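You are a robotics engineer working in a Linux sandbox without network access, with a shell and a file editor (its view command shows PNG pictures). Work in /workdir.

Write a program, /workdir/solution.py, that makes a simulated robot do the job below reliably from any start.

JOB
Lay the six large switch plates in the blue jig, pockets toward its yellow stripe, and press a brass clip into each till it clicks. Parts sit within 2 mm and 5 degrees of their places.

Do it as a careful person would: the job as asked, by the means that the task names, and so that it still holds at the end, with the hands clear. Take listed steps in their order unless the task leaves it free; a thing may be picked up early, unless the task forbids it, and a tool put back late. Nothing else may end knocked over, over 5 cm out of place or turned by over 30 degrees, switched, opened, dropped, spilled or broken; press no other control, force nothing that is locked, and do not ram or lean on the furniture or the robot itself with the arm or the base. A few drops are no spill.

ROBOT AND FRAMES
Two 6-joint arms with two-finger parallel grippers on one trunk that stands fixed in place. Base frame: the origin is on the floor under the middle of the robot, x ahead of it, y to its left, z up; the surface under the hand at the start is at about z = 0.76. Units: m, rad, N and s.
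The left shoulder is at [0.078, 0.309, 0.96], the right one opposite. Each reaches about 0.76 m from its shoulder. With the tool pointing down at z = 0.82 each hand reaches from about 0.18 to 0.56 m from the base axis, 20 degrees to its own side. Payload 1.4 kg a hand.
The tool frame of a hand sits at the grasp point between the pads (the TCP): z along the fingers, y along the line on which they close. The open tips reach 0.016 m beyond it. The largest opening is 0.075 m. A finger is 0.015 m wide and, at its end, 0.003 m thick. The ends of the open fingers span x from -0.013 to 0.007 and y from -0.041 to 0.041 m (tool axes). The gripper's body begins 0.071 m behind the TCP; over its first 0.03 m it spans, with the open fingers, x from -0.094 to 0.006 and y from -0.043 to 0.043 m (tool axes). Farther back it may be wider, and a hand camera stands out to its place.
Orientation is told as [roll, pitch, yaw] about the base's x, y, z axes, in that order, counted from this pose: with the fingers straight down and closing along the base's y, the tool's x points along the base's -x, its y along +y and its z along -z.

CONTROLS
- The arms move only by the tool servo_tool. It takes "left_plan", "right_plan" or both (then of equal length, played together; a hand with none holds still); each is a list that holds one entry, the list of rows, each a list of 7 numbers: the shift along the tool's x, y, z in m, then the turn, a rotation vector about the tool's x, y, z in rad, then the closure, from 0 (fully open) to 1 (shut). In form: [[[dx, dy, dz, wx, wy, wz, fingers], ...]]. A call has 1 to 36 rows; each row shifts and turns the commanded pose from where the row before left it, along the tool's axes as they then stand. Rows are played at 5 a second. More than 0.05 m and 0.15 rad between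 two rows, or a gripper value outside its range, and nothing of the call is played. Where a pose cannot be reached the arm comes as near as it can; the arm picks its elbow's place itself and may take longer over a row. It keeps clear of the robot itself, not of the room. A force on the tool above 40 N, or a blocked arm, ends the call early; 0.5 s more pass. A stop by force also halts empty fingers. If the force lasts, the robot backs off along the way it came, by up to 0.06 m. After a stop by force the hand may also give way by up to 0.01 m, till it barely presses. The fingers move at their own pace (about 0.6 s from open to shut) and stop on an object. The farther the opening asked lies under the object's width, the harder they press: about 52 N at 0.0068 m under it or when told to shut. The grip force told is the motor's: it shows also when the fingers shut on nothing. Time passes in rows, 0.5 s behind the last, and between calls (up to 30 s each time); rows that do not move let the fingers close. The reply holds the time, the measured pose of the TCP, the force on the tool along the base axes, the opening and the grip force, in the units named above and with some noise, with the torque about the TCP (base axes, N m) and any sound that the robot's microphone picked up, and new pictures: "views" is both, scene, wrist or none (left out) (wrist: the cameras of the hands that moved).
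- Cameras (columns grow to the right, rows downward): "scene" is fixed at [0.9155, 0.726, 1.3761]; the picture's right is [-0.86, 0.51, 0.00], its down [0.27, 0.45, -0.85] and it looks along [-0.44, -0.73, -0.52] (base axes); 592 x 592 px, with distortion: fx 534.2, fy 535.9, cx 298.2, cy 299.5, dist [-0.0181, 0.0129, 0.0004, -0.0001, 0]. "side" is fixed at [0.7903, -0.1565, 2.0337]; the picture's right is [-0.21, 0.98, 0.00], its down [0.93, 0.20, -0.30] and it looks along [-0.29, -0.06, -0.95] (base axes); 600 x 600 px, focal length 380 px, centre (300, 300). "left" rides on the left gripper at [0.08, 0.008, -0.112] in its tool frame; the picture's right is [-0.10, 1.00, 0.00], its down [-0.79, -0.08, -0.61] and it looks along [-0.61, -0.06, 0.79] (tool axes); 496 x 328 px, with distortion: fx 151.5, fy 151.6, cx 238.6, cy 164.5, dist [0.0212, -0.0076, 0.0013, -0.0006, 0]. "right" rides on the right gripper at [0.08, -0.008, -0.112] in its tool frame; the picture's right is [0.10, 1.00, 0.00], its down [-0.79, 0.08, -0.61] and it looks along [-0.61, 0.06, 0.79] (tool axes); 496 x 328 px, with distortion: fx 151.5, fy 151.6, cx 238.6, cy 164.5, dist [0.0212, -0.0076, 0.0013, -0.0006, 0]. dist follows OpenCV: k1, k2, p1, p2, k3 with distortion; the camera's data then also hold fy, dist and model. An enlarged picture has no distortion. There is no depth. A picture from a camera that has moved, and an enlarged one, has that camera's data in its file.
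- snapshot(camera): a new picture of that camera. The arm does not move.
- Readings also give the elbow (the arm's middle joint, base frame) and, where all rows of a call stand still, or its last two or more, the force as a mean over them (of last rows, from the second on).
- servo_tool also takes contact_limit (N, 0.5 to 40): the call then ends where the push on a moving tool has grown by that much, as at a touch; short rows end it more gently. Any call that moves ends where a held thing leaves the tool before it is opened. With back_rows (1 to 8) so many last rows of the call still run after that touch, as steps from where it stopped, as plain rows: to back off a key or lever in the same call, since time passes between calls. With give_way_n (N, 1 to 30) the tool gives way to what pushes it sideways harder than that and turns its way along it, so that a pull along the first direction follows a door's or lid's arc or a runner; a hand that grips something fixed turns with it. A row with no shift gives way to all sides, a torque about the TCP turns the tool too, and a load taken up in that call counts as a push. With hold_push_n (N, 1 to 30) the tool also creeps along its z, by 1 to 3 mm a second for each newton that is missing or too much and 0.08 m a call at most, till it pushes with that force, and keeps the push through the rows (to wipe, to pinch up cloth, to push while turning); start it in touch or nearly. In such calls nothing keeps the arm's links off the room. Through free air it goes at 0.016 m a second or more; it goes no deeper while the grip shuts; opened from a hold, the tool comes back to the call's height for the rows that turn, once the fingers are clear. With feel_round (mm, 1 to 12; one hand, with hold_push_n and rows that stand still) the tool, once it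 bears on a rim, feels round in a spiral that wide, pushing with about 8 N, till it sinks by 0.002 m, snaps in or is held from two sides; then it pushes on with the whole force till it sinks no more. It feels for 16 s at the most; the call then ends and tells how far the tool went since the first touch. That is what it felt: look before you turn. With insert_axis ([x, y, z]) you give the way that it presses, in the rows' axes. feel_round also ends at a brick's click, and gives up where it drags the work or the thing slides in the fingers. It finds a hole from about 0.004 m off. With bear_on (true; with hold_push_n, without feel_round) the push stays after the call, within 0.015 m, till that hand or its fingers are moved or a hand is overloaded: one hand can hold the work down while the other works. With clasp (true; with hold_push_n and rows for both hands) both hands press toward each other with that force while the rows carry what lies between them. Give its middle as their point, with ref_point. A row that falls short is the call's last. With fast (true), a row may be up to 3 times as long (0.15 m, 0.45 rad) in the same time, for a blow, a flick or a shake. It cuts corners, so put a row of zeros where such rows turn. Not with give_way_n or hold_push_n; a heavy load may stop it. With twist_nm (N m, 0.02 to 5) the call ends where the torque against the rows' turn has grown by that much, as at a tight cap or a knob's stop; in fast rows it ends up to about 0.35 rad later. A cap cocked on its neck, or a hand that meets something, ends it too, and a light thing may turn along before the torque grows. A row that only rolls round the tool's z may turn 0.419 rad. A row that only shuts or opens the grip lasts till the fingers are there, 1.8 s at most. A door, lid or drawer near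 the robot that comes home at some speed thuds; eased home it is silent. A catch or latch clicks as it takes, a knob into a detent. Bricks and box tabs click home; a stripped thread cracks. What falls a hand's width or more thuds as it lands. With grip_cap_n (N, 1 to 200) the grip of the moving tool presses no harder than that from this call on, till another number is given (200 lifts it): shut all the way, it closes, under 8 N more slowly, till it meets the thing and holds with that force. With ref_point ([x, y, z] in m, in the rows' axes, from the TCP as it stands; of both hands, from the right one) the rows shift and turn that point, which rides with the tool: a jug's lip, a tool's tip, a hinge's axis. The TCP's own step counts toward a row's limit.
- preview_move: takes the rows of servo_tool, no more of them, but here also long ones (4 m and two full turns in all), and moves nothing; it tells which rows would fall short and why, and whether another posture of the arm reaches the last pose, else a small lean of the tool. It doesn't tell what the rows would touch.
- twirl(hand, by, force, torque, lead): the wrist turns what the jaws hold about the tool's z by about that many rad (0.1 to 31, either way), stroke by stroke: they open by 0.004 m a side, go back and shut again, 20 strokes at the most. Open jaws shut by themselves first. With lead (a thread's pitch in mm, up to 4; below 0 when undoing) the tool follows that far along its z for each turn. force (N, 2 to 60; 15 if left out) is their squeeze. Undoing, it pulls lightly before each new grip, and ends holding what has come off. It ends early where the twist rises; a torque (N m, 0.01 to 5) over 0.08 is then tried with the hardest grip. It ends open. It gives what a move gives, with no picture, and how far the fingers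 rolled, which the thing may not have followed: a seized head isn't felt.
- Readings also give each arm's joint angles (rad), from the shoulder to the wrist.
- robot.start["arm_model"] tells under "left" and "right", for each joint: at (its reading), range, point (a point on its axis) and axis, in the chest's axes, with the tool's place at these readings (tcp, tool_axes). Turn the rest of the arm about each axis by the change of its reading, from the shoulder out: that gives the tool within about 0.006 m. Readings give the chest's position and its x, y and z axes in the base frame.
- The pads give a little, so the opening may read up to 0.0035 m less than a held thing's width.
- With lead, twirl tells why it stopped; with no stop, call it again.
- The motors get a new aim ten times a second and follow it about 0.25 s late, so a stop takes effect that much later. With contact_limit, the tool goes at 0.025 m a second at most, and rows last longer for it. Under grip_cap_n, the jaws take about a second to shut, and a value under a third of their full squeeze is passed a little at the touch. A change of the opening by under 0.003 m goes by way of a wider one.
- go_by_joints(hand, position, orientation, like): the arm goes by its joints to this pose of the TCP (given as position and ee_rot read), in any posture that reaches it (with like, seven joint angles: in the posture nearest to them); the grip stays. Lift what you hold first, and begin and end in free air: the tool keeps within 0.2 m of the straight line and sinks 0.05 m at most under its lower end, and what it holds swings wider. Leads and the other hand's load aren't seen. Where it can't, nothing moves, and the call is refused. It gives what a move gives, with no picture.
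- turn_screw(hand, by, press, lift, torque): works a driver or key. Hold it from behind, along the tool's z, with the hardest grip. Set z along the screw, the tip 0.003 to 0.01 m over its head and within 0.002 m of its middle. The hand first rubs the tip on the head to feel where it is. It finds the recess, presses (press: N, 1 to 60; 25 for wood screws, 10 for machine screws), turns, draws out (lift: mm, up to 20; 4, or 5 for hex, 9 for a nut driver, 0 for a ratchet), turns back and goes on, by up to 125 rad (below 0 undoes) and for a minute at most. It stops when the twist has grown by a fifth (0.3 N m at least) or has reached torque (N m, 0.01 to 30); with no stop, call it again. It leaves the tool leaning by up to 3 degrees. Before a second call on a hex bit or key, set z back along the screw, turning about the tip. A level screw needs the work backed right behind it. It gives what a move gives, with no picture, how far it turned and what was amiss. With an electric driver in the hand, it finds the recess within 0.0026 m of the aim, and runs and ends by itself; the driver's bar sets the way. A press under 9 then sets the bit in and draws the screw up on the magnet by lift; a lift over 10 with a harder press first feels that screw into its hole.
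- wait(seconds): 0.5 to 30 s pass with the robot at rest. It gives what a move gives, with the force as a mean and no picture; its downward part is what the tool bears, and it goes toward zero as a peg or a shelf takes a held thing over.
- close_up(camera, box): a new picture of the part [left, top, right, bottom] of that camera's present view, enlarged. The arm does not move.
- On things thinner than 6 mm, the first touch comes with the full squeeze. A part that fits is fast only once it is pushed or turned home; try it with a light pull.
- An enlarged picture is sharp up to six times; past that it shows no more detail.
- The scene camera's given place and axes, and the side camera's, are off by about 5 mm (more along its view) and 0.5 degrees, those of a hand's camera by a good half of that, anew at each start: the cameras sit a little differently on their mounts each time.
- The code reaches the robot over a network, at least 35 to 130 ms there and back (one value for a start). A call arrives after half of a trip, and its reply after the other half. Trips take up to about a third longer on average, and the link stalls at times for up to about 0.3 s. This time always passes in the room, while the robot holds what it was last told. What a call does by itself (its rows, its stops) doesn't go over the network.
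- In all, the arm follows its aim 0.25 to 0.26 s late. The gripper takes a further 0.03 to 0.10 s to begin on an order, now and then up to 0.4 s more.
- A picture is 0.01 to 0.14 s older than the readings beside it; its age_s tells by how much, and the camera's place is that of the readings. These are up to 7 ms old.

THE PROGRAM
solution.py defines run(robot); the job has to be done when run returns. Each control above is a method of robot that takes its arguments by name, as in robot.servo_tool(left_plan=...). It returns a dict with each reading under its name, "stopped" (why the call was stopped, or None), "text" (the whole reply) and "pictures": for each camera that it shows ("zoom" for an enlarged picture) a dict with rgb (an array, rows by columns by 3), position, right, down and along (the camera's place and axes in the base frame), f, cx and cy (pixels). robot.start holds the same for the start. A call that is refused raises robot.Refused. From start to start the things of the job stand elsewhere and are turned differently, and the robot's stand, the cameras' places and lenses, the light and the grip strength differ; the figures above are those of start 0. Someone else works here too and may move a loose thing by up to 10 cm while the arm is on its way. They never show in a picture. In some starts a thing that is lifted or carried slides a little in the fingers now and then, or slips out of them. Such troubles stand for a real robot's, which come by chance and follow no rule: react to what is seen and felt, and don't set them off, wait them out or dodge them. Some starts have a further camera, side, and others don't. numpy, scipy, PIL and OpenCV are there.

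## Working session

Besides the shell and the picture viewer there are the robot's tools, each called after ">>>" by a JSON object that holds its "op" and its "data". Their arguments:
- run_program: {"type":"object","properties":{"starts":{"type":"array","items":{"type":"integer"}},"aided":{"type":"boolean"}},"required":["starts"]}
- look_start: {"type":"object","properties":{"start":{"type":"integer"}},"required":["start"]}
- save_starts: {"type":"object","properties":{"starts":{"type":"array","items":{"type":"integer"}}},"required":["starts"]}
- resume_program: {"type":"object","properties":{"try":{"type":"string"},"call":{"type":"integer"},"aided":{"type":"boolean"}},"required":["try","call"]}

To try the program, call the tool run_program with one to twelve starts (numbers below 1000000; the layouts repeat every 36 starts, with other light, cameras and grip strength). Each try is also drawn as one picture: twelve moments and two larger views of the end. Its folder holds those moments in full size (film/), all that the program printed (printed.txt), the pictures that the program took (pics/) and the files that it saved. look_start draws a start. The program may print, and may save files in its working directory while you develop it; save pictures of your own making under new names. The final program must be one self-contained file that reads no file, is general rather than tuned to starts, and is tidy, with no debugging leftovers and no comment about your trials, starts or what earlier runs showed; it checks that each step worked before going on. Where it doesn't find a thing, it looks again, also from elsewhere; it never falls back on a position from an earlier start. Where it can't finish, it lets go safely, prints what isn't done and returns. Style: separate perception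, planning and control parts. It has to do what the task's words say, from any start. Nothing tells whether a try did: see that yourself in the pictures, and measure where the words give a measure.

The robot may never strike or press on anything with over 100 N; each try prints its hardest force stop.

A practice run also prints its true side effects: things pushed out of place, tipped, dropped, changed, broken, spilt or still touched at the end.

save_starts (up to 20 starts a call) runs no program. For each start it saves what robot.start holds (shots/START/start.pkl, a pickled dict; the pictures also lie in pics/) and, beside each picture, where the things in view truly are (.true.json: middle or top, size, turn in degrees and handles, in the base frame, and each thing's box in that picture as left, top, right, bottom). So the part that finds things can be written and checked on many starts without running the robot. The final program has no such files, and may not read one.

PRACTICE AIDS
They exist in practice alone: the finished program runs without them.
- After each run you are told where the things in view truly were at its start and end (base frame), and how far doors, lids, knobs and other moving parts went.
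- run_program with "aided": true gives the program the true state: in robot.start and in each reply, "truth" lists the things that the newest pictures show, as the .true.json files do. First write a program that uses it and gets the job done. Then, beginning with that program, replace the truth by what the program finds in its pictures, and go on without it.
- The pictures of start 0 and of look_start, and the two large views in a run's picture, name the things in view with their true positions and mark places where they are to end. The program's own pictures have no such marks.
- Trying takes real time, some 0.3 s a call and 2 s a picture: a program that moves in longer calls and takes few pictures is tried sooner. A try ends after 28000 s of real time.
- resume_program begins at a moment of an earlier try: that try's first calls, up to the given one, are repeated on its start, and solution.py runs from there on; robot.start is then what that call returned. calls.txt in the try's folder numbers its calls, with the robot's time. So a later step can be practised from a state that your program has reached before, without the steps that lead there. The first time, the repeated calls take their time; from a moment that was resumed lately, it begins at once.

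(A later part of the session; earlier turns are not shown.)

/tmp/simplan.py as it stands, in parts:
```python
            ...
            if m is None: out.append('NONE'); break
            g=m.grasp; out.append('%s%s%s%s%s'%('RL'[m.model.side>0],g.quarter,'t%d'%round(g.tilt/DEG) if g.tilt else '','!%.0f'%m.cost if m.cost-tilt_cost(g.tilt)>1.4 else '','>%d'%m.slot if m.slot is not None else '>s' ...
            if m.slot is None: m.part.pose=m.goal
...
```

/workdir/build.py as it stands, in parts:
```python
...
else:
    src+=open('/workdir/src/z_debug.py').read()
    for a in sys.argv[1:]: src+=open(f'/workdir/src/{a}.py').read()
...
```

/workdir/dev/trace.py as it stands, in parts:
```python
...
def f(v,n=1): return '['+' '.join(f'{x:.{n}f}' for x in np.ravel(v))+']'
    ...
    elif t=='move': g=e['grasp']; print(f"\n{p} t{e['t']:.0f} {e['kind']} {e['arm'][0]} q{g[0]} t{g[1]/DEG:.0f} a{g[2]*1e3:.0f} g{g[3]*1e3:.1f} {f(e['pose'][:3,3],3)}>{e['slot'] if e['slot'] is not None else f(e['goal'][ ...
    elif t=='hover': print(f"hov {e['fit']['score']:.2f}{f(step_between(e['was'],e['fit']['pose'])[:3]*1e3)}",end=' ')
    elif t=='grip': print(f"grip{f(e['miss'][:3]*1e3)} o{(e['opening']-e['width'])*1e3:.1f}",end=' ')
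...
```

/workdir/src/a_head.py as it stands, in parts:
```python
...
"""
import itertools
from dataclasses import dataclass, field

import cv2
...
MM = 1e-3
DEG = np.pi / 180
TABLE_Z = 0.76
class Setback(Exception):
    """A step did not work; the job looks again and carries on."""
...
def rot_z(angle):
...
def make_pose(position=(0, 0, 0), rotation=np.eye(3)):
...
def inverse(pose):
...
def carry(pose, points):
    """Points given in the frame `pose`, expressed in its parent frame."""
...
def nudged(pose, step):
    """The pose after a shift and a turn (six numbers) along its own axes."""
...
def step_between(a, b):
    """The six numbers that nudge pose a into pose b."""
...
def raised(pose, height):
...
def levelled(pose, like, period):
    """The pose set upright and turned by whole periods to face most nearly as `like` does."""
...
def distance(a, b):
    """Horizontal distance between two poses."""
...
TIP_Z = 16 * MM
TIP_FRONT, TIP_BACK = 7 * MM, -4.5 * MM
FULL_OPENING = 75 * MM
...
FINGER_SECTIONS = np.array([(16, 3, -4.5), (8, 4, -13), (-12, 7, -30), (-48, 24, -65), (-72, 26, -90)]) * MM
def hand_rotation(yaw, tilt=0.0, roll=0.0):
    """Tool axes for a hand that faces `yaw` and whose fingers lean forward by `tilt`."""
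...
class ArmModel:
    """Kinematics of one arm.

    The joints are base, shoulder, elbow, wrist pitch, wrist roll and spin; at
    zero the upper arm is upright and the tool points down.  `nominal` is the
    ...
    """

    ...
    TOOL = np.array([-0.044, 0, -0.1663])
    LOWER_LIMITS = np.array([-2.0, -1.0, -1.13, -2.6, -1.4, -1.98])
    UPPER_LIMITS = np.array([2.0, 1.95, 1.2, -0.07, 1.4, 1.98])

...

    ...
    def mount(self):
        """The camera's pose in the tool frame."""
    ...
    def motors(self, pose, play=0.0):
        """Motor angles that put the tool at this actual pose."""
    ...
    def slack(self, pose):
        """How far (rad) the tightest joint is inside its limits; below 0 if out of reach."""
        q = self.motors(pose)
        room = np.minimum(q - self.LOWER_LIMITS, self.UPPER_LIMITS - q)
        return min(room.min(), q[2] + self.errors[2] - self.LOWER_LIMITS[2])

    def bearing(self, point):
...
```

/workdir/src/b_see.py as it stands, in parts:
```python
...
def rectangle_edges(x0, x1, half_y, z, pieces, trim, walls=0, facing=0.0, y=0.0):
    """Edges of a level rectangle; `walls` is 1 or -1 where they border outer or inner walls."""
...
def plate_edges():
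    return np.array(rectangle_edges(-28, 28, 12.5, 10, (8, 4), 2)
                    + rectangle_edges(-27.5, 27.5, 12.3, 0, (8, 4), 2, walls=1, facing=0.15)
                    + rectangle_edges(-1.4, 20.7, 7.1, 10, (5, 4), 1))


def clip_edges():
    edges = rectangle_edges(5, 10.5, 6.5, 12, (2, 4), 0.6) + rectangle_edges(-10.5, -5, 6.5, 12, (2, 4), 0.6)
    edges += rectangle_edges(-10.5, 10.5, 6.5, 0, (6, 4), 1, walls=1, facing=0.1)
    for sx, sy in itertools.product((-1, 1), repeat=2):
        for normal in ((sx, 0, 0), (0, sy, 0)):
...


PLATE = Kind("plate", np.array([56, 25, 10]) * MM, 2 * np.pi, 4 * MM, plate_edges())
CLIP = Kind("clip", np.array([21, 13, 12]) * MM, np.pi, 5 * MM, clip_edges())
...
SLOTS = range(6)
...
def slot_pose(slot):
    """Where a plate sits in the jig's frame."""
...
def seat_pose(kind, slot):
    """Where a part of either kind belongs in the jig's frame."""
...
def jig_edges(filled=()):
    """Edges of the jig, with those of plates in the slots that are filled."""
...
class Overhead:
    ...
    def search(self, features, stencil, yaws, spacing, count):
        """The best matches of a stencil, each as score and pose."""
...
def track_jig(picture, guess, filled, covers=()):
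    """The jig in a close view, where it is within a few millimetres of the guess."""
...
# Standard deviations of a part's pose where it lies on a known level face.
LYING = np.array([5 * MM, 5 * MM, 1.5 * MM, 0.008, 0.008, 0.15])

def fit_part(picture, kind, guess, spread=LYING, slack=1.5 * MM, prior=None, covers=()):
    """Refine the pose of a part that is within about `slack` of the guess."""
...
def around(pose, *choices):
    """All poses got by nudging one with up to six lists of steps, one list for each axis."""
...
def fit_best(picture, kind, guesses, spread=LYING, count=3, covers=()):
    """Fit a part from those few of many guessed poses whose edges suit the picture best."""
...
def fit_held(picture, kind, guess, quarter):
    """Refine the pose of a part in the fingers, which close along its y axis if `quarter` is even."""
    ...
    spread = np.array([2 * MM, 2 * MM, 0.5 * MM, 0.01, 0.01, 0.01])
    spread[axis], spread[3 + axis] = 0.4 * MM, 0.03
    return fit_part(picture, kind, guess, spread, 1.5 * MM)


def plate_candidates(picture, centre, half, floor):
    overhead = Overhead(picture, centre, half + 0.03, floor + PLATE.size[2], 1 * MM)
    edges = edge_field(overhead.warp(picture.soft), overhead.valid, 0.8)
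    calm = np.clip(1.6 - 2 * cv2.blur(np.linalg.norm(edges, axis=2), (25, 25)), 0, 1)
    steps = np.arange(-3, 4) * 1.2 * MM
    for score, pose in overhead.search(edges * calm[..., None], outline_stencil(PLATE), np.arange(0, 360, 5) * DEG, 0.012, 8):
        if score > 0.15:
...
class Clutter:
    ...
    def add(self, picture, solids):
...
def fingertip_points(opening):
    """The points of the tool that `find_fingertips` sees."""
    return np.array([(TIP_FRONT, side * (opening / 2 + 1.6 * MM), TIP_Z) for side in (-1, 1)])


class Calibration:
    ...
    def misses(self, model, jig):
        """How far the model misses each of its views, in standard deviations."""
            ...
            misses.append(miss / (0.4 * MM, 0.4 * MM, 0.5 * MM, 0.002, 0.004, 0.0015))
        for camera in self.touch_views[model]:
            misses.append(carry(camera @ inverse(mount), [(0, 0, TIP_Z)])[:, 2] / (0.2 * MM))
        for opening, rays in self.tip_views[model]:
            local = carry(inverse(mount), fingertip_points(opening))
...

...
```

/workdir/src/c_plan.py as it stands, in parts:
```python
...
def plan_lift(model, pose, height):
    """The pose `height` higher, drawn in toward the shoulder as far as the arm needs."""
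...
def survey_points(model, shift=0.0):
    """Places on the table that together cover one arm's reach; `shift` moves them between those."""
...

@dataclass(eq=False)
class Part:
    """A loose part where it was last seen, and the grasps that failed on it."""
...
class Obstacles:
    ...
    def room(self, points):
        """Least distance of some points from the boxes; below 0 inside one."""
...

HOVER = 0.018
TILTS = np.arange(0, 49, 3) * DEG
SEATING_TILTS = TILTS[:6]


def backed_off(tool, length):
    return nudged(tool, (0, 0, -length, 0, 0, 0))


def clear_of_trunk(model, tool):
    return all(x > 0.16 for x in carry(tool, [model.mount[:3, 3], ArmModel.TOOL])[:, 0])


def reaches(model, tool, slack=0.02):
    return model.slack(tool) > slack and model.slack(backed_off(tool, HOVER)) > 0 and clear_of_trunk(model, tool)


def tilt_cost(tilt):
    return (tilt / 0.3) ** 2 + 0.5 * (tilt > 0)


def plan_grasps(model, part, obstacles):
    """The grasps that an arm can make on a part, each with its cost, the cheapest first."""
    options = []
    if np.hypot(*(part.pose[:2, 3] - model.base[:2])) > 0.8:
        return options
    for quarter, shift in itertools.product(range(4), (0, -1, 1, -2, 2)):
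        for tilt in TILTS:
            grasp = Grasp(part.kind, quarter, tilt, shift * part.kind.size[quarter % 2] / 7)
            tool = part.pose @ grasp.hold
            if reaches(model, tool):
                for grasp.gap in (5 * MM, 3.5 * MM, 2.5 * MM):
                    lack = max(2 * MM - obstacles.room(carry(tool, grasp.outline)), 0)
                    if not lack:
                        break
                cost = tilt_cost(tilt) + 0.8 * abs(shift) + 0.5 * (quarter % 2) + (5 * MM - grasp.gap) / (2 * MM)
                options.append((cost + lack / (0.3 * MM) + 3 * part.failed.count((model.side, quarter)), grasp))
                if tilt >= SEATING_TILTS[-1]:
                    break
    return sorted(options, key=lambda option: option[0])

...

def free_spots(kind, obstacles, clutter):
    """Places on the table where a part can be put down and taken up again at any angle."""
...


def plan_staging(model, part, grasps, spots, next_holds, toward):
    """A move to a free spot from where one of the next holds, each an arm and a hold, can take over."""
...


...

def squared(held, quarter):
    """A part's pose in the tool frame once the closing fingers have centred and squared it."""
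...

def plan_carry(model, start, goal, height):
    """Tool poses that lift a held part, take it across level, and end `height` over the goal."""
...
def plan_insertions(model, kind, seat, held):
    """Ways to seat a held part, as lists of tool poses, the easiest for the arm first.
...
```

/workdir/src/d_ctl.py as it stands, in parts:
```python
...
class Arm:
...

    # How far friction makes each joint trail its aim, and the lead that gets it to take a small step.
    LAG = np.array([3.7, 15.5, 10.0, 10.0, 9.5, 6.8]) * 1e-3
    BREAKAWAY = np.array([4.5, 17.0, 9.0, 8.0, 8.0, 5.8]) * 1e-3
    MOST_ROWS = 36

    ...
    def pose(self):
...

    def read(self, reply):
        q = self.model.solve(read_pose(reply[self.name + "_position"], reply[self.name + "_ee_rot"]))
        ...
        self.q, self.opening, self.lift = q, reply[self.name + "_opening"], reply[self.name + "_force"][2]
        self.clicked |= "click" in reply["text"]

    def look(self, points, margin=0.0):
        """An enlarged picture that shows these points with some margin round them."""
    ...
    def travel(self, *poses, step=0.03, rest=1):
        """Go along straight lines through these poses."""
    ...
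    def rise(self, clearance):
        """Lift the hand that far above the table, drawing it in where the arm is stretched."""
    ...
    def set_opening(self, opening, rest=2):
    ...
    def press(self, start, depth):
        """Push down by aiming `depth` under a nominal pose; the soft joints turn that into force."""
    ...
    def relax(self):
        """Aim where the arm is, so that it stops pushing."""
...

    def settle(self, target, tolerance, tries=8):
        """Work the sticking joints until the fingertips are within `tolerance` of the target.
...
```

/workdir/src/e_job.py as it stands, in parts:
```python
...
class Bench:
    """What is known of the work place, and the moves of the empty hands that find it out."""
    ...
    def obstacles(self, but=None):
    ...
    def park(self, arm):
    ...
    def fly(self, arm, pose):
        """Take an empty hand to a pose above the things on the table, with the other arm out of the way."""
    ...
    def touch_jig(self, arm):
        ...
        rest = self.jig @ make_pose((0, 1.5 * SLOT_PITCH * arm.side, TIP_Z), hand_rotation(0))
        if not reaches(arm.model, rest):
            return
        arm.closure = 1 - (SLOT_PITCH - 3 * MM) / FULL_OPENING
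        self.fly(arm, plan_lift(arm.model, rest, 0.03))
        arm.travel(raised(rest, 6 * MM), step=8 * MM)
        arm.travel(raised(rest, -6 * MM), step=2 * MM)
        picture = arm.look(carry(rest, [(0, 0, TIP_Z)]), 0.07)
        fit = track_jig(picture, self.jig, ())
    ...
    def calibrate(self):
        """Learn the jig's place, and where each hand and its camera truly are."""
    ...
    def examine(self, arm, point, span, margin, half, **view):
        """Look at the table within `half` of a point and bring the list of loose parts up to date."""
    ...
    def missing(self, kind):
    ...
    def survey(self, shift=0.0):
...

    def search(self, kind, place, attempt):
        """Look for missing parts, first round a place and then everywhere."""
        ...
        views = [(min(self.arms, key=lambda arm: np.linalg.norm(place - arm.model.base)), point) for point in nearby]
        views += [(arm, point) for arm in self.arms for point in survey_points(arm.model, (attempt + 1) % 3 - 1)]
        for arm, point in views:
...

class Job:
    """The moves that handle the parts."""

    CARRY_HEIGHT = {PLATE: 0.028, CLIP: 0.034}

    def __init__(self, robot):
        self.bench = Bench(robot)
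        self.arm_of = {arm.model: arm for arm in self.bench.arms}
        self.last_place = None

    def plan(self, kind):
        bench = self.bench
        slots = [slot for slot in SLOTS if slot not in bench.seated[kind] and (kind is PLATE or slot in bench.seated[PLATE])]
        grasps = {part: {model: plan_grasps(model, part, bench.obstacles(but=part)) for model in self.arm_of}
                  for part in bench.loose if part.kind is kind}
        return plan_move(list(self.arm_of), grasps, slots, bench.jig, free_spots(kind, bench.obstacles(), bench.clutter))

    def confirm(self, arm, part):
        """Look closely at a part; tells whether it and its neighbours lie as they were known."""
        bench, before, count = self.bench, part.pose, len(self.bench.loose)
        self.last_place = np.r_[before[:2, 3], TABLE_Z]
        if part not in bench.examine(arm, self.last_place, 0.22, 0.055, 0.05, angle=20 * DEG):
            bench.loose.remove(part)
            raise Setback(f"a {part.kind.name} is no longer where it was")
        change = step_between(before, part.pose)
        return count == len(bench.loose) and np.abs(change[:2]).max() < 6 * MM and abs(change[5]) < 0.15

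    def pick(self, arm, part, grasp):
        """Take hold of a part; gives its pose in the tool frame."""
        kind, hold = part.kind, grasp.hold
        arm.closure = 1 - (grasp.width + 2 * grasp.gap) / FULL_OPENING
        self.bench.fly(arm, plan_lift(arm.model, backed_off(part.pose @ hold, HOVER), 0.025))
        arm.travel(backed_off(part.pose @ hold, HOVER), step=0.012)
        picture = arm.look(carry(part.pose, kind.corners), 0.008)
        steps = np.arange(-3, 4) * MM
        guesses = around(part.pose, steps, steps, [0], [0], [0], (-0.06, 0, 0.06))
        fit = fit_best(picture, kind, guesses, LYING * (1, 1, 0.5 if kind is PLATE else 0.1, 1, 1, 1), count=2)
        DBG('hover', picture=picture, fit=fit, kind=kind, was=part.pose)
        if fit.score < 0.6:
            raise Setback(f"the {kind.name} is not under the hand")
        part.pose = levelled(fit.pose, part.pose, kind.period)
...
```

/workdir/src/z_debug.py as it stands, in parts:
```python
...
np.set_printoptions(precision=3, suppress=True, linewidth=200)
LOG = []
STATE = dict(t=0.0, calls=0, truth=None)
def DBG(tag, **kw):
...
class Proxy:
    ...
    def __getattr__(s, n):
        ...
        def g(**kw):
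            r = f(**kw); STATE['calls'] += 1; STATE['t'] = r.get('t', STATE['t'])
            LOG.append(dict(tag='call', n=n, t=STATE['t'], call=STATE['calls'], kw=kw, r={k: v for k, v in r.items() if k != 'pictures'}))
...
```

```bash
cd /workdir && cp -r src src_v1 && python3 - <<'E'
import re
def sub(path, old, new):
    s=open(path).read(); assert s.count(old)==1,(path,old,s.count(old)); open(path,'w').write(s.replace(old,new))
A='src/a_head.py'; B='src/b_see.py'; C='src/c_plan.py'; D='src/d_ctl.py'
sub(A,'-1.0, -1.13, -2.6','-1.0, -1.04, -2.6')
sub(A,'''        room = np.minimum(q - self.LOWER_LIMITS, self.UPPER_LIMITS - q)
        return min(room.min(), q[2] + self.errors[2] - self.LOWER_LIMITS[2])
''','''        return np.minimum(q - self.LOWER_LIMITS, self.UPPER_LIMITS - q).min()
''')
sub(B,'opening / 2 + 1.6 * MM','opening / 2 + 2 * MM')
sub(B,'''    return np.array(rectangle_edges(-28, 28, 12.5, 10, (8, 4), 2)
                    + rectangle_edges(-27.5, 27.5, 12.3, 0, (8, 4), 2, walls=1, facing=0.15)
                    + rectangle_edges(-1.4, 20.7, 7.1, 10, (5, 4), 1))''','''    return np.array(rectangle_edges(-27.8, 27.8, 12.35, 10, (8, 4), 2)
                    + rectangle_edges(-27.5, 27.5, 12.25, 0, (8, 4), 2, walls=1, facing=0.15)
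                    + rectangle_edges(-1.3, 20.55, 6.95, 10, (5, 4), 1))''')
sub(B,'''    edges = rectangle_edges(5, 10.5, 6.5, 12, (2, 4), 0.6) + rectangle_edges(-10.5, -5, 6.5, 12, (2, 4), 0.6)
    edges += rectangle_edges(-10.5, 10.5, 6.5, 0, (6, 4), 1, walls=1, facing=0.1)
''','''    edges = rectangle_edges(5, 10.3, 6.4, 12, (2, 4), 0.6) + rectangle_edges(-10.3, -5, 6.4, 12, (2, 4), 0.6)
    edges += rectangle_edges(-10.35, 10.35, 6.4, 0, (6, 4), 1, walls=1, facing=0.1)
''')
sub(B,'LYING = np.array([5 * MM, 5 * MM, 1.5 * MM,','LYING = np.array([5 * MM, 5 * MM, 0.3 * MM,')
sub(B,'''        for camera in self.touch_views[model]:
            misses.append(carry(camera @ inverse(mount), [(0, 0, TIP_Z)])[:, 2] / (0.2 * MM))
''','''        for camera in self.touch_views[model]:
            misses.append(carry(camera @ inverse(mount), [(0, 0, TIP_Z)])[:, 2] / (0.1 * MM))
''')
s=open(C).read()
a=s.index('@dataclass\nclass Grasp'); b=s.index('def free_spots')
s=s[:a]+'''HOVER = 0.018
TILTS = np.arange(0, 49, 3) * DEG
SEATING_TILTS = TILTS[:8]


@dataclass
class Grasp:
    """A way to hold a part: the hand faces `quarter` right angles from the part's x axis."""
    kind: Kind
    quarter: int
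    tilt: float
    ahead: float = 0.0
    gap: float = 7 * MM

    @property
    def width(self):
        return self.kind.size[1 - self.quarter % 2]

    @property
    def hold(self):
        """The tool's pose in the part's frame; for seating, the fingertips stay clear of the seat's rim."""
        height = self.kind.size[2] - 4.8 * MM if self.tilt <= SEATING_TILTS[-1] else 3.5 * MM
        upright = 1 - self.tilt / (45 * DEG)
        corner = rot_z(self.quarter * np.pi / 2) @ (self.ahead - upright * TIP_FRONT, 0, height)
        rotation = hand_rotation(self.quarter * np.pi / 2, self.tilt)
        return make_pose(corner - rotation @ (TIP_FRONT, 0, TIP_Z), rotation)

    @property
    def outline(self):
        """Points on the opened fingers and under the camera, in the tool frame."""
        fingers = [(x, side * (self.width / 2 + y), z) for z, thickness, back in FINGER_SECTIONS[:3]
                   for x in np.linspace(back, TIP_FRONT, 4) for y in (0, self.gap + thickness) for side in (-1, 1)]
        return np.array(fingers + [(0.095, y, -0.098) for y in (-0.025, 0, 0.025)])


@dataclass
class Move:
    """One arm takes a part to a goal: its seat in a slot or, with no slot, a spot on the table."""
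    cost: float
    model: ArmModel
    part: Part
    grasp: Grasp
    goal: np.ndarray
    slot: int = None


def backed_off(tool, length):
    return nudged(tool, (0, 0, -length, 0, 0, 0))


def plan_glide(model, tool, gap=7 * MM):
    """A far and a near pose from which the hand glides down and outward to `tool`.

    On that way no joint stands still or turns back, so that their friction is predictable.
    """
    outward = rot_z(model.bearing(tool[:3, 3]))
    return [make_pose(outward @ offset) @ tool for offset in ((-0.016, 0.005 * model.side, 0.024), (-0.36 * gap, 0, 0.006))]


def clear_of_trunk(model, tool):
    return all(x > 0.16 for x in carry(tool, [model.mount[:3, 3], ArmModel.TOOL])[:, 0])


def strain(model, tool):
    """The cost of working at a pose: the straighter the elbow, the coarser the arm moves."""
    if model.slack(tool) < 0.02 or not clear_of_trunk(model, tool) or model.slack(plan_glide(model, tool)[0]) < 0:
        return np.inf
    return (min(model.motors(tool)[2] + 0.4, 0) / 0.3) ** 2


def tilt_cost(tilt):
    return (tilt / 0.3) ** 2 + 0.3 * (tilt > 0)


def plan_grasps(model, part, obstacles):
    """The grasps that an arm can make on a part, each with its cost, the cheapest first."""
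    options = []
    if np.hypot(*(part.pose[:2, 3] - model.base[:2])) > 0.8:
        return options
    for quarter, shift in itertools.product(range(4), (0, -1, 1, -2, 2)):
        for tilt in TILTS:
            grasp = Grasp(part.kind, quarter, tilt, shift * part.kind.size[quarter % 2] / 7)
            tool = part.pose @ grasp.hold
            effort = strain(model, tool)
            if effort < np.inf:
                for grasp.gap in np.array([7, 5, 3.5, 2.5]) * MM:
                    lack = max(2 * MM - obstacles.room(carry(tool, grasp.outline)), 0)
                    if not lack:
                        break
                cost = effort + tilt_cost(tilt) + 0.8 * abs(shift) + 0.5 * (quarter % 2) + (7 * MM - grasp.gap) / (2.5 * MM)
                options.append((cost + lack / (0.3 * MM) + 3 * part.failed.count((model.side, quarter)), grasp))
                if tilt >= SEATING_TILTS[-1] and effort < 1:
                    break
    return sorted(options, key=lambda option: option[0])


def seating_cost(model, grasp, jig, slot):
    """The cost of putting a part held like this in a slot, and the pose in which it would sit."""
    seat = jig @ seat_pose(grasp.kind, slot)
    seats = [seat @ make_pose(rotation=rot_z(turn)) for turn in np.arange(0, 6, grasp.kind.period)]
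    effort, seat = min(((strain(model, seat @ grasp.hold), seat) for seat in seats), key=lambda pair: pair[0])
    return 2 * effort if effort < 2.3 and grasp.tilt <= SEATING_TILTS[-1] else np.inf, seat


def plan_seating(model, part, grasps, jig, slot):
    """The cheapest move that takes a part straight to a slot, or None."""
    best = None
    for cost, grasp in grasps:
        if best and cost >= best.cost:
            break
        if grasp.tilt <= SEATING_TILTS[-1]:
            more, seat = seating_cost(model, grasp, jig, slot)
            if cost + more < (best.cost if best else np.inf):
                best = Move(cost + more, model, part, grasp, seat, slot)
    return best


def seating_holds(models, kind, jig, slot):
    """The cheapest holds with which a slot can be served, each as cost, arm and hold."""
    holds = []
    for model, quarter in itertools.product(models, range(4)):
        grasps = [Grasp(kind, quarter, tilt) for tilt in SEATING_TILTS]
        holds.append(min(((tilt_cost(grasp.tilt) + seating_cost(model, grasp, jig, slot)[0], model, grasp.hold)
                          for grasp in grasps), key=lambda hold: hold[0]))
    return [hold for hold in holds if hold[0] < min(cost for cost, _, _ in holds) + 2.5]


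'''+s[b:]
a=s.index('def plan_staging'); b=s.index('def squared')
s=s[:a]+'''def plan_spot(model, tool, hold, spots, next_holds, toward):
    """Where to put down a part held at `tool` so that one of the next holds can take over, or None."""
    facing = np.arctan2(-hold[0, 1], hold[1, 1])
    spots = sorted(spots, key=lambda spot: np.linalg.norm(spot - tool[:3, 3]) + np.linalg.norm(spot - toward))
    for limit in (0.6, 2.3):
        for spot, turn in itertools.product(spots, np.array([0, 30, -30, 60, -60, 90, -90]) * DEG):
            goal = make_pose(spot, rot_z(model.bearing(spot) + turn - facing))
            if (strain(model, goal @ hold) < limit and any(strain(other, goal @ then) < limit for _, other, then in next_holds)
                    and all(model.slack(step) > -0.01 and clear_of_trunk(model, step)
                            for step in plan_carry(model, tool, goal @ hold, 0.028))):
                return goal
    return None


def plan_staging(model, part, grasps, spots, next_holds, toward):
    """The cheapest move of a part to a free spot from where one of the next holds can take over."""
    tried = set()
    for cost, grasp in grasps:
        if grasp.quarter not in tried and cost < grasps[0][0] + 3:
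            tried.add(grasp.quarter)
            goal = plan_spot(model, part.pose @ grasp.hold, grasp.hold, spots, next_holds, toward)
            if goal is not None:
                return Move(cost, model, part, grasp, goal)
    return None


def upright_holds(models, kind):
    return [(0.0, model, Grasp(kind, quarter, 0).hold) for model in models for quarter in range(4)]


def plan_move(models, grasps, slots, jig, spots):
    """The next move, given for each part the grasps of each arm; None if no part can be moved."""
    parts = [part for part in grasps if any(grasps[part].values())]
    if not parts:
        return None
    kind = parts[0].kind
    holds = [seating_holds(models, kind, jig, slot) for slot in slots]
    direct, costs = {}, np.zeros((len(parts), len(slots)))
    for (i, part), (j, slot) in itertools.product(enumerate(parts), enumerate(slots)):
        moves = filter(None, (plan_seating(model, part, grasps[part][model], jig, slot) for model in models))
        direct[i, j] = min(moves, key=lambda move: move.cost, default=None)
        staged = min((options[0][0] + then + (5 if model is taker else 6 + 4 * options[0][1].tilt)
                      for model, options in grasps[part].items() if options for then, taker, _ in holds[j]), default=100)
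        if direct[i, j] and direct[i, j].cost > staged:
            direct[i, j] = None
        costs[i, j] = (direct[i, j].cost if direct[i, j] else staged) + distance(part.pose, jig @ slot_pose(slot))

    for i, j in sorted(zip(*linear_sum_assignment(costs)), key=lambda pair: costs[pair]):
        if direct[i, j]:
            return direct[i, j]
        model, options = min(((m, o) for m, o in grasps[parts[i]].items() if o), key=lambda pair: pair[1][0][0])
        for next_holds in (holds[j], upright_holds(models, kind)):
            move = plan_staging(model, parts[i], options, spots, next_holds, (jig @ slot_pose(slots[j]))[:3, 3])
            if move:
                return move
    return None


'''+s[b:]
open(C,'w').write(s)
s=open(D).read()
s=s[:s.index('    def settle(')]+'''    def approach(self, target, tolerance, gap=7 * MM, tries=4):
        """Glide to a pose, again and again with a corrected aim until the hand is within `tolerance`.

        Gives the largest miss in units of the tolerance, and the correction that was in use.
        """
        trim = np.zeros(3)
        for attempt in range(tries):
            aim = make_pose(trim) @ target
            far, near = plan_glide(self.model, aim, gap)
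            self.travel(*[near] * (attempt > 0), far, near, aim, step=5 * MM)
            miss = target[:3, 3] - self.pose[:3, 3]
            DBG('approach', name=self.name, miss=rot_z(-self.model.bearing(target[:3, 3])) @ miss, attempt=attempt, q=self.q)
            if (np.abs(miss) < tolerance).all() or attempt == tries - 1:
                return np.abs(miss / tolerance).max(), make_pose(trim)
            trim = np.clip(trim + 0.8 * miss, -6 * MM, 6 * MM)
'''
s=s.replace('''    # How far friction makes each joint trail its aim, and the lead that gets it to take a small step.
''','''    # How far friction makes each joint trail its aim.
''').replace('''    BREAKAWAY = np.array([4.5, 17.0, 9.0, 8.0, 8.0, 5.8]) * 1e-3
''','').replace('''        self.clicked |= "click" in reply["text"]
''','''        for sound in re.findall("snap|click|pop", str(reply.get("heard"))):
            self.clicked = sound != "pop"
''')
open(D,'w').write(s)
sub(A,'import itertools\n','import itertools\nimport re\n')
E
sed -i 's/if m.cost-tilt_cost(g.tilt)>1.4 else/if m.cost>3.5 else/' /tmp/simplan.py
(python3 /tmp/simplan.py 0 2 3 14 25 > /tmp/p1.txt & python3 /tmp/simplan.py 30 35 1 7 8 > /tmp/p2.txt; wait); cat /tmp/p1.txt /tmp/p2.txt
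```

```text
0 14 12s R0>3 R0>1 R0>0 R0t21>5 R0>2 R0t21!6>4 | L0>5 L0t9>3 L2t18>2 R1t21>1 L2t36!5>s R3t21>0 L2t33!5>s L2>4 |
2 15 12s R0>0 R0>1 R0t6>2 R1t18>5 R1t18>4 R1t33!6>s R0>3 | R0t12>1 L0t15>5 L2t21>4 R3t18>3 L1t39!7>s R1>2 L0t48!12>s R0>0 |
3 14 12s R0>0 R0t6>3 R0t15>4 R0t21!4>5 R2t21>s R1>1 R1t48!10>s R0>2 | R0>0 L0>5 L2>4 L0t6>3 L0t9>2 L3t21!4>1 |
14 13 11s R0>0 R0>4 R1>3 R3t12>1 R1t18>5 R1t33!5>s R0>2 | R0>0 L2>5 L0t12>4 R3t6>1 L2t21>3 L1t21!5>2 |
25 13 11s R0>1 R1>2 R0t6>4 R1>0 R0t12>5 R0t33!4>s R0>3 | L0>5 L0>4 L2t9>3 R0t9>2 R2t15>1 R2t21>0 |
30 13 10s R0>2 R3>0 R0>1 R0t9>4 R1t21>5 R0t48!10>s R0>3 | R2>0 L2t6>5 L0t12>3 L2t15>4 R0t18>1 L0t21!4>2 |
35 13 11s R0>3 R0>0 R1>2 R1>1 R0t12>5 R2t48!10>s R1>4 | L0>5 L0t3>4 R2t6>1 L2t9>3 R0t18>0 L1t21>2 |
1 16 11s R0>0 R0t9>1 R1t21!4>3 R2t18>s L3>4 L1t30!5>s L0>5 R2t30!4>s R1t18>2 | L0>4 L0>5 L2>3 L2>2 L0t6>0 L3t30!4>s L0>1 |
7 14 13s R0>1 R1>0 R1t6>3 R1t21!6>4 R1t21!7>5 R1t30!5>s R0>2 | L2t6>5 L2t15>4 L2t21!4>2 L3t21!5>3 R3t21!5>1 L0>s R0>0 |
8 15 12s R0>1 R0>0 R0t15>4 R0t12>3 R1t21>5 R2t18>s R1>2 | L2>5 L0>4 L2t12>2 L3t21!5>1 R3t33!5>s R0>0 L2t39!7>s L2>3 |
```

```bash
cd /workdir && python3 - <<'E'
def sub(path, old, new):
    s=open(path).read(); assert s.count(old)==1,(path,old,s.count(old)); open(path,'w').write(s.replace(old,new))
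A='src/a_head.py'; B='src/b_see.py'; C='src/c_plan.py'; D='src/d_ctl.py'; J='src/e_job.py'
sub(B,'''    spread[axis], spread[3 + axis] = 0.4 * MM, 0.03
    return fit_part(picture, kind, guess, spread, 1.5 * MM)
''','''    spread[axis], spread[3 + axis] = 0.4 * MM, 0.03
    fit = fit_part(picture, kind, guess, spread, 1.5 * MM)
    if fit.score < 0.8:
        slides = [np.arange(-9, 10) * MM, np.arange(-9, 10) * MM, np.arange(-6, 4, 1.5) * MM, [0], [0]]
        slides[axis], slides[3 + axis] = [0], np.arange(-7, 8) * 0.05
        slid = fit_best(picture, kind, around(guess, *slides), spread)
        if slid.score > fit.score + 0.1:
            return slid
    return fit
''')
sub(C,'''    goal: np.ndarray
    slot: int = None
''','''    goal: np.ndarray
    slot: int = None
    held: np.ndarray = None
''')
sub(J,'''        if not reaches(arm.model, rest):
            return
''','''        if strain(arm.model, rest) > 4:
            return
''')
sub(J,'''        self.fly(arm, plan_lift(arm.model, rest, 0.03))
        arm.travel(raised(rest, 6 * MM), step=8 * MM)
        arm.travel(raised(rest, -6 * MM), step=2 * MM)
''','''        self.fly(arm, plan_lift(arm.model, rest, 0.045))
        arm.approach(raised(rest, 3 * MM), 3 * MM)
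        arm.travel(raised(rest, -6 * MM), step=2 * MM)
''')
s=open(J).read()
s=s[:s.index('class Job:')]+'''class Job:
    """The moves that handle the parts."""

    CARRY_HEIGHT = {PLATE: 0.03, CLIP: 0.036}

    def __init__(self, robot):
        self.bench = Bench(robot)
        self.arm_of = {arm.model: arm for arm in self.bench.arms}
        self.last_place = None

    def plan(self, kind):
        bench = self.bench
        slots = [slot for slot in SLOTS if slot not in bench.seated[kind] and (kind is PLATE or slot in bench.seated[PLATE])]
        grasps = {part: {model: plan_grasps(model, part, bench.obstacles(but=part)) for model in self.arm_of}
                  for part in bench.loose if part.kind is kind}
        return plan_move(list(self.arm_of), grasps, slots, bench.jig, free_spots(kind, bench.obstacles(), bench.clutter))

    def confirm(self, arm, part):
        """Look closely at a part; tells whether it and its neighbours lie as they were known."""
        bench, before, count = self.bench, part.pose, len(self.bench.loose)
        self.last_place = np.r_[before[:2, 3], TABLE_Z]
        if part not in bench.examine(arm, self.last_place, 0.22, 0.055, 0.05, angle=20 * DEG):
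            bench.loose.remove(part)
            raise Setback(f"a {part.kind.name} is no longer where it was")
        change = step_between(before, part.pose)
        return count == len(bench.loose) and np.abs(change[:2]).max() < 6 * MM and abs(change[5]) < 0.15

    def pick(self, arm, move):
        """Take hold of a part."""
        part, grasp, kind = move.part, move.grasp, move.part.kind
        arm.closure = 1 - (grasp.width + 2 * grasp.gap) / FULL_OPENING
        hover = plan_glide(arm.model, part.pose @ grasp.hold)[0]
        self.bench.fly(arm, plan_lift(arm.model, hover, 0.025))
        arm.travel(hover, step=8 * MM)
        picture = arm.look(carry(part.pose, kind.corners), 0.008)
        steps = np.arange(-3, 4) * MM
        fit = fit_best(picture, kind, around(part.pose, steps, steps, [0], [0], [0], (-0.06, 0, 0.06)), count=2)
        DBG('hover', picture=picture, fit=fit, kind=kind, was=part.pose)
        if fit.score < 0.5:
            raise Setback(f"the {kind.name} is not under the hand")
        part.pose = levelled(fit.pose, part.pose, kind.period)
        self.grip(arm, move, 2.5 * MM if move.slot is None else 0.9 * MM)

    def grip(self, arm, move, tolerance, higher=0.0):
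        """Bring the fingers down beside a part, to within `tolerance` of the right height, and close them."""
        part, grasp = move.part, move.grasp
        sideways = min(grasp.gap / 2, 2.5 * MM)
        tool = raised(part.pose @ grasp.hold, higher)
        if arm.approach(tool, (sideways, sideways, tolerance), grasp.gap, 5)[0] > 2:
            raise Setback(f"the fingers do not get down beside the {part.kind.name}")
        move.held = squared(inverse(arm.pose) @ part.pose, grasp.quarter)
        arm.set_opening(0, rest=3)
        DBG('grip', miss=arm.miss(arm.pose, tool), opening=arm.opening, width=grasp.width, z=part.pose[2, 3])
        if not arm.holds(grasp.width):
            raise Setback(f"the fingers did not close on the {part.kind.name}")

    def release(self, arm, width):
        arm.relax()
        arm.set_opening(width + 7 * MM)
        arm.travel(backed_off(arm.pose, HOVER), step=5 * MM, rest=0)

    def measure(self, arm, move):
        """From one picture, find how the part lies in the fingers; gives the pose of its goal."""
        bench, kind, goal = self.bench, move.part.kind, move.goal
        if not arm.holds(move.grasp.width):
            raise Setback(f"the {kind.name} has left the fingers")
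        frame = goal if move.slot is None else bench.jig @ slot_pose(move.slot)
        picture = arm.look(np.r_[carry(frame, PLATE.corners), carry(arm.pose @ move.held, kind.corners)], 0.018)
        fit = fit_held(picture, kind, arm.pose @ move.held, move.grasp.quarter)
        DBG('held', picture=picture, fit=fit, kind=kind, was=arm.pose @ move.held, tool=arm.pose)
        move.held = inverse(arm.pose) @ fit.pose
        if move.slot is not None:
            jig = track_jig(picture, bench.jig, bench.seated[PLATE], [carry(fit.pose, kind.corners)])
            DBG('track', picture=picture, fit=jig, edges=jig_edges(bench.seated[PLATE]), was=bench.jig)
            goal = jig.pose @ inverse(bench.jig) @ goal
        return goal

    def bring(self, arm, move):
        """Carry the held part to a place over its goal."""
        height = TABLE_Z + self.CARRY_HEIGHT[move.part.kind] - move.goal[2, 3]
        arm.travel(*plan_carry(arm.model, arm.pose, move.goal @ inverse(move.held), height))

    def put_down(self, arm, move):
        self.bring(arm, move)
        tool = self.measure(arm, move) @ inverse(move.held)
        arm.approach(raised(tool, 3 * MM), 5 * MM)
        arm.travel(raised(tool, -3 * MM), step=2 * MM)
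        move.part.pose = levelled(make_pose((*(arm.pose @ move.held)[:2, 3], TABLE_Z), move.goal[:3, :3]), move.goal, 2 * np.pi)
        self.bench.loose.append(move.part)
        self.release(arm, move.grasp.width)

    def put_aside(self, arm, move):
        """Put the held part on a free spot, to take hold of it anew."""
        bench, kind = self.bench, move.part.kind
        arm.relax()
        arm.travel(plan_lift(arm.model, arm.pose, 0.015), step=5 * MM)
        spots = free_spots(kind, bench.obstacles(), bench.clutter)
        goal = plan_spot(arm.model, arm.pose, inverse(move.held), spots, upright_holds([arm.model], kind), arm.pose[:3, 3])
        if goal is not None:
            move.goal, move.slot = goal, None
            self.put_down(arm, move)

    def insert(self, arm, move):
        """Work the held part into its seat."""
        kind = move.part.kind
        self.bring(arm, move)
        for attempt in range(4):
            seat = self.measure(arm, move)
            ways = plan_insertions(arm.model, kind, seat, move.held)
            if not ways:
                break
            way = ways[attempt // 2 % len(ways)]
            _, trim = arm.approach(way[0], (1.3 * MM, 1.3 * MM, 1.5 * MM))
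            arm.travel(*[trim @ pose for pose in way[1:]], step=2.5 * MM)
            seat = self.measure(arm, move)
            off = step_between(seat, arm.pose @ move.held)
            DBG('inserted', kind=kind, off=off * 1e3, attempt=attempt, lift=arm.lift, clicked=arm.clicked, slot=move.slot)
            if arm.clicked or np.abs(off[:2]).max() < 1.5 * MM and off[2] < kind.seat_depth - 1.2 * MM:
                move.part.pose = seat
                return
            arm.relax()
            arm.travel(plan_lift(arm.model, arm.pose, 0.008), plan_glide(arm.model, way[0])[0], step=4 * MM)
        raise Setback(f"the {kind.name} does not go into its seat")

    def press_home(self, arm, move):
        """Push the clip down ever harder until it clicks; if it does not, hold it higher and push again."""
        for higher in (1 * MM, 1.5 * MM, None):
            arm.relax()
            start = arm.aim
            for depth in np.arange(10, 35, 6) * MM:
                if arm.clicked or arm.lift > 30:
                    break
                arm.press(start, depth)
                DBG('press', depth=depth, lift=arm.lift, z=arm.pose[2, 3], clicked=arm.clicked)
            if arm.clicked:
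                return
            if higher:
                self.release(arm, move.grasp.width + 7 * MM)
                self.grip(arm, move, 0.7 * MM, higher)
        raise Setback("the clip did not click")

    def inspect(self, arm, kind, slot):
        """Tell whether the part under the hand sits in its seat."""
        bench = self.bench
        arm.closure = 0.0
        arm.travel(plan_lift(arm.model, arm.pose, 0.02))
        picture = arm.look(carry(bench.jig @ slot_pose(slot), PLATE.corners), 0.02)
        seat = seat_pose(kind, slot)
        jig = track_jig(picture, bench.jig, bench.seated[PLATE], [carry(bench.jig @ seat, kind.corners)])
        fit = fit_part(picture, kind, jig.pose @ seat, np.r_[2 * MM, 2 * MM, 1 * MM, 0.08, 0.05, 0.05])
        off = step_between(jig.pose @ seat, fit.pose)
        DBG('inspect', picture=picture, fit=fit, kind=kind, off=off * 1e3, slot=slot)
        return fit.score > 0.55 and (np.abs(off) < (2 * MM, 2 * MM, 2.5 * MM, 0.06, 0.035, 0.06)).all()

    def make(self, move):
        bench, arm, part, grasp = self.bench, self.arm_of[move.model], move.part, move.grasp
        kind = part.kind
        DBG('move', kind=kind, arm=arm.name, grasp=(grasp.quarter, grasp.tilt, grasp.ahead, grasp.gap), cost=move.cost, slot=move.slot, pose=part.pose, goal=move.goal)
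        part.failed.append((arm.side, grasp.quarter))
        self.pick(arm, move)
        bench.loose.remove(part)
        arm.clicked = False
        try:
            if move.slot is None:
                part.failed.clear()
                return self.put_down(arm, move)
            self.insert(arm, move)
            if kind is CLIP:
                self.press_home(arm, move)
        except Setback:
            if arm.holds(grasp.width):
                self.put_aside(arm, move)
            raise
        finally:
            self.last_place = np.r_[(arm.pose @ move.held)[:2, 3], TABLE_Z]
        self.release(arm, grasp.width)
        if not self.inspect(arm, kind, move.slot) and kind is PLATE:
            raise Setback(f"the {kind.name} does not sit in its seat")
        if kind is CLIP and not arm.clicked:
            raise Setback("the clip came loose again")
        bench.seated[kind].add(move.slot)

    def recover(self):
        for arm in self.bench.arms:
            if arm.closure > 0:
                self.release(arm, arm.opening)
                arm.closure = 0.0
                arm.rise(0.04)

    def place_all(self, kind):
        bench, searches = self.bench, 0
        for _ in range(30):
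            if len(bench.seated[kind]) == len(SLOTS if kind is PLATE else bench.seated[PLATE]):
                return
            try:
                move = self.plan(kind)
                if bench.missing(kind) > 0 and self.last_place is not None:
                    place, self.last_place = self.last_place, None
                    bench.search(kind, place, searches, False)
                elif move is None:
                    if searches == 1:
                        return
                    bench.search(kind, bench.jig[:3, 3], searches, True)
                    searches += 1
                elif self.confirm(self.arm_of[move.model], move.part):
                    self.make(move)
                    self.last_place = None
            except Setback as setback:
                DBG('setback', text=str(setback))
                print(f"Setback: {setback}.")
                self.recover()

    def work(self):
        self.bench.calibrate()
        self.bench.survey()
        for kind in (PLATE, CLIP):
            self.place_all(kind)
        for arm in self.bench.arms:
            self.bench.park(arm)


def run(robot):
    job = Job(robot)
    job.work()
    print({kind.name: sorted(slots) for kind, slots in job.bench.seated.items()})
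'''
open(J,'w').write(s)
sub(J,'def search(self, kind, place, attempt):','def search(self, kind, place, attempt, everywhere):')
sub(J,'''for point in survey_points(arm.model, (attempt + 1) % 3 - 1)]''','''for point in survey_points(arm.model, (attempt + 1) % 3 - 1) if everywhere]''')
sub(D,'''    def read(self, reply):''','''    def holds(self, width):
        return self.closure == 1 and -4.5 * MM < self.opening - width < 1.5 * MM

    @staticmethod
    def miss(pose, target):
        return np.r_[target[:3, 3] - pose[:3, 3], Rotation.from_matrix(target[:3, :3] @ pose[:3, :3].T).as_rotvec()]

    def read(self, reply):''')
sub('src/z_debug.py','''            r = f(**kw);''','''            if STATE['t'] > LIMIT: raise KeyError('debug time limit')
            r = f(**kw);''')
sub('src/z_debug.py','LOG = []','LOG = []; LIMIT = 1400')
sub('dev/trace.py','''    elif t=='hover':''','''    elif t=='approach': print('a'+f(e['miss']*1e3)+('q%.2f'%e['q'][2] if e['attempt']==0 else ''),end=' ')
    elif t=='hover':''')
E
python3 build.py
```

```text
(no output)
```

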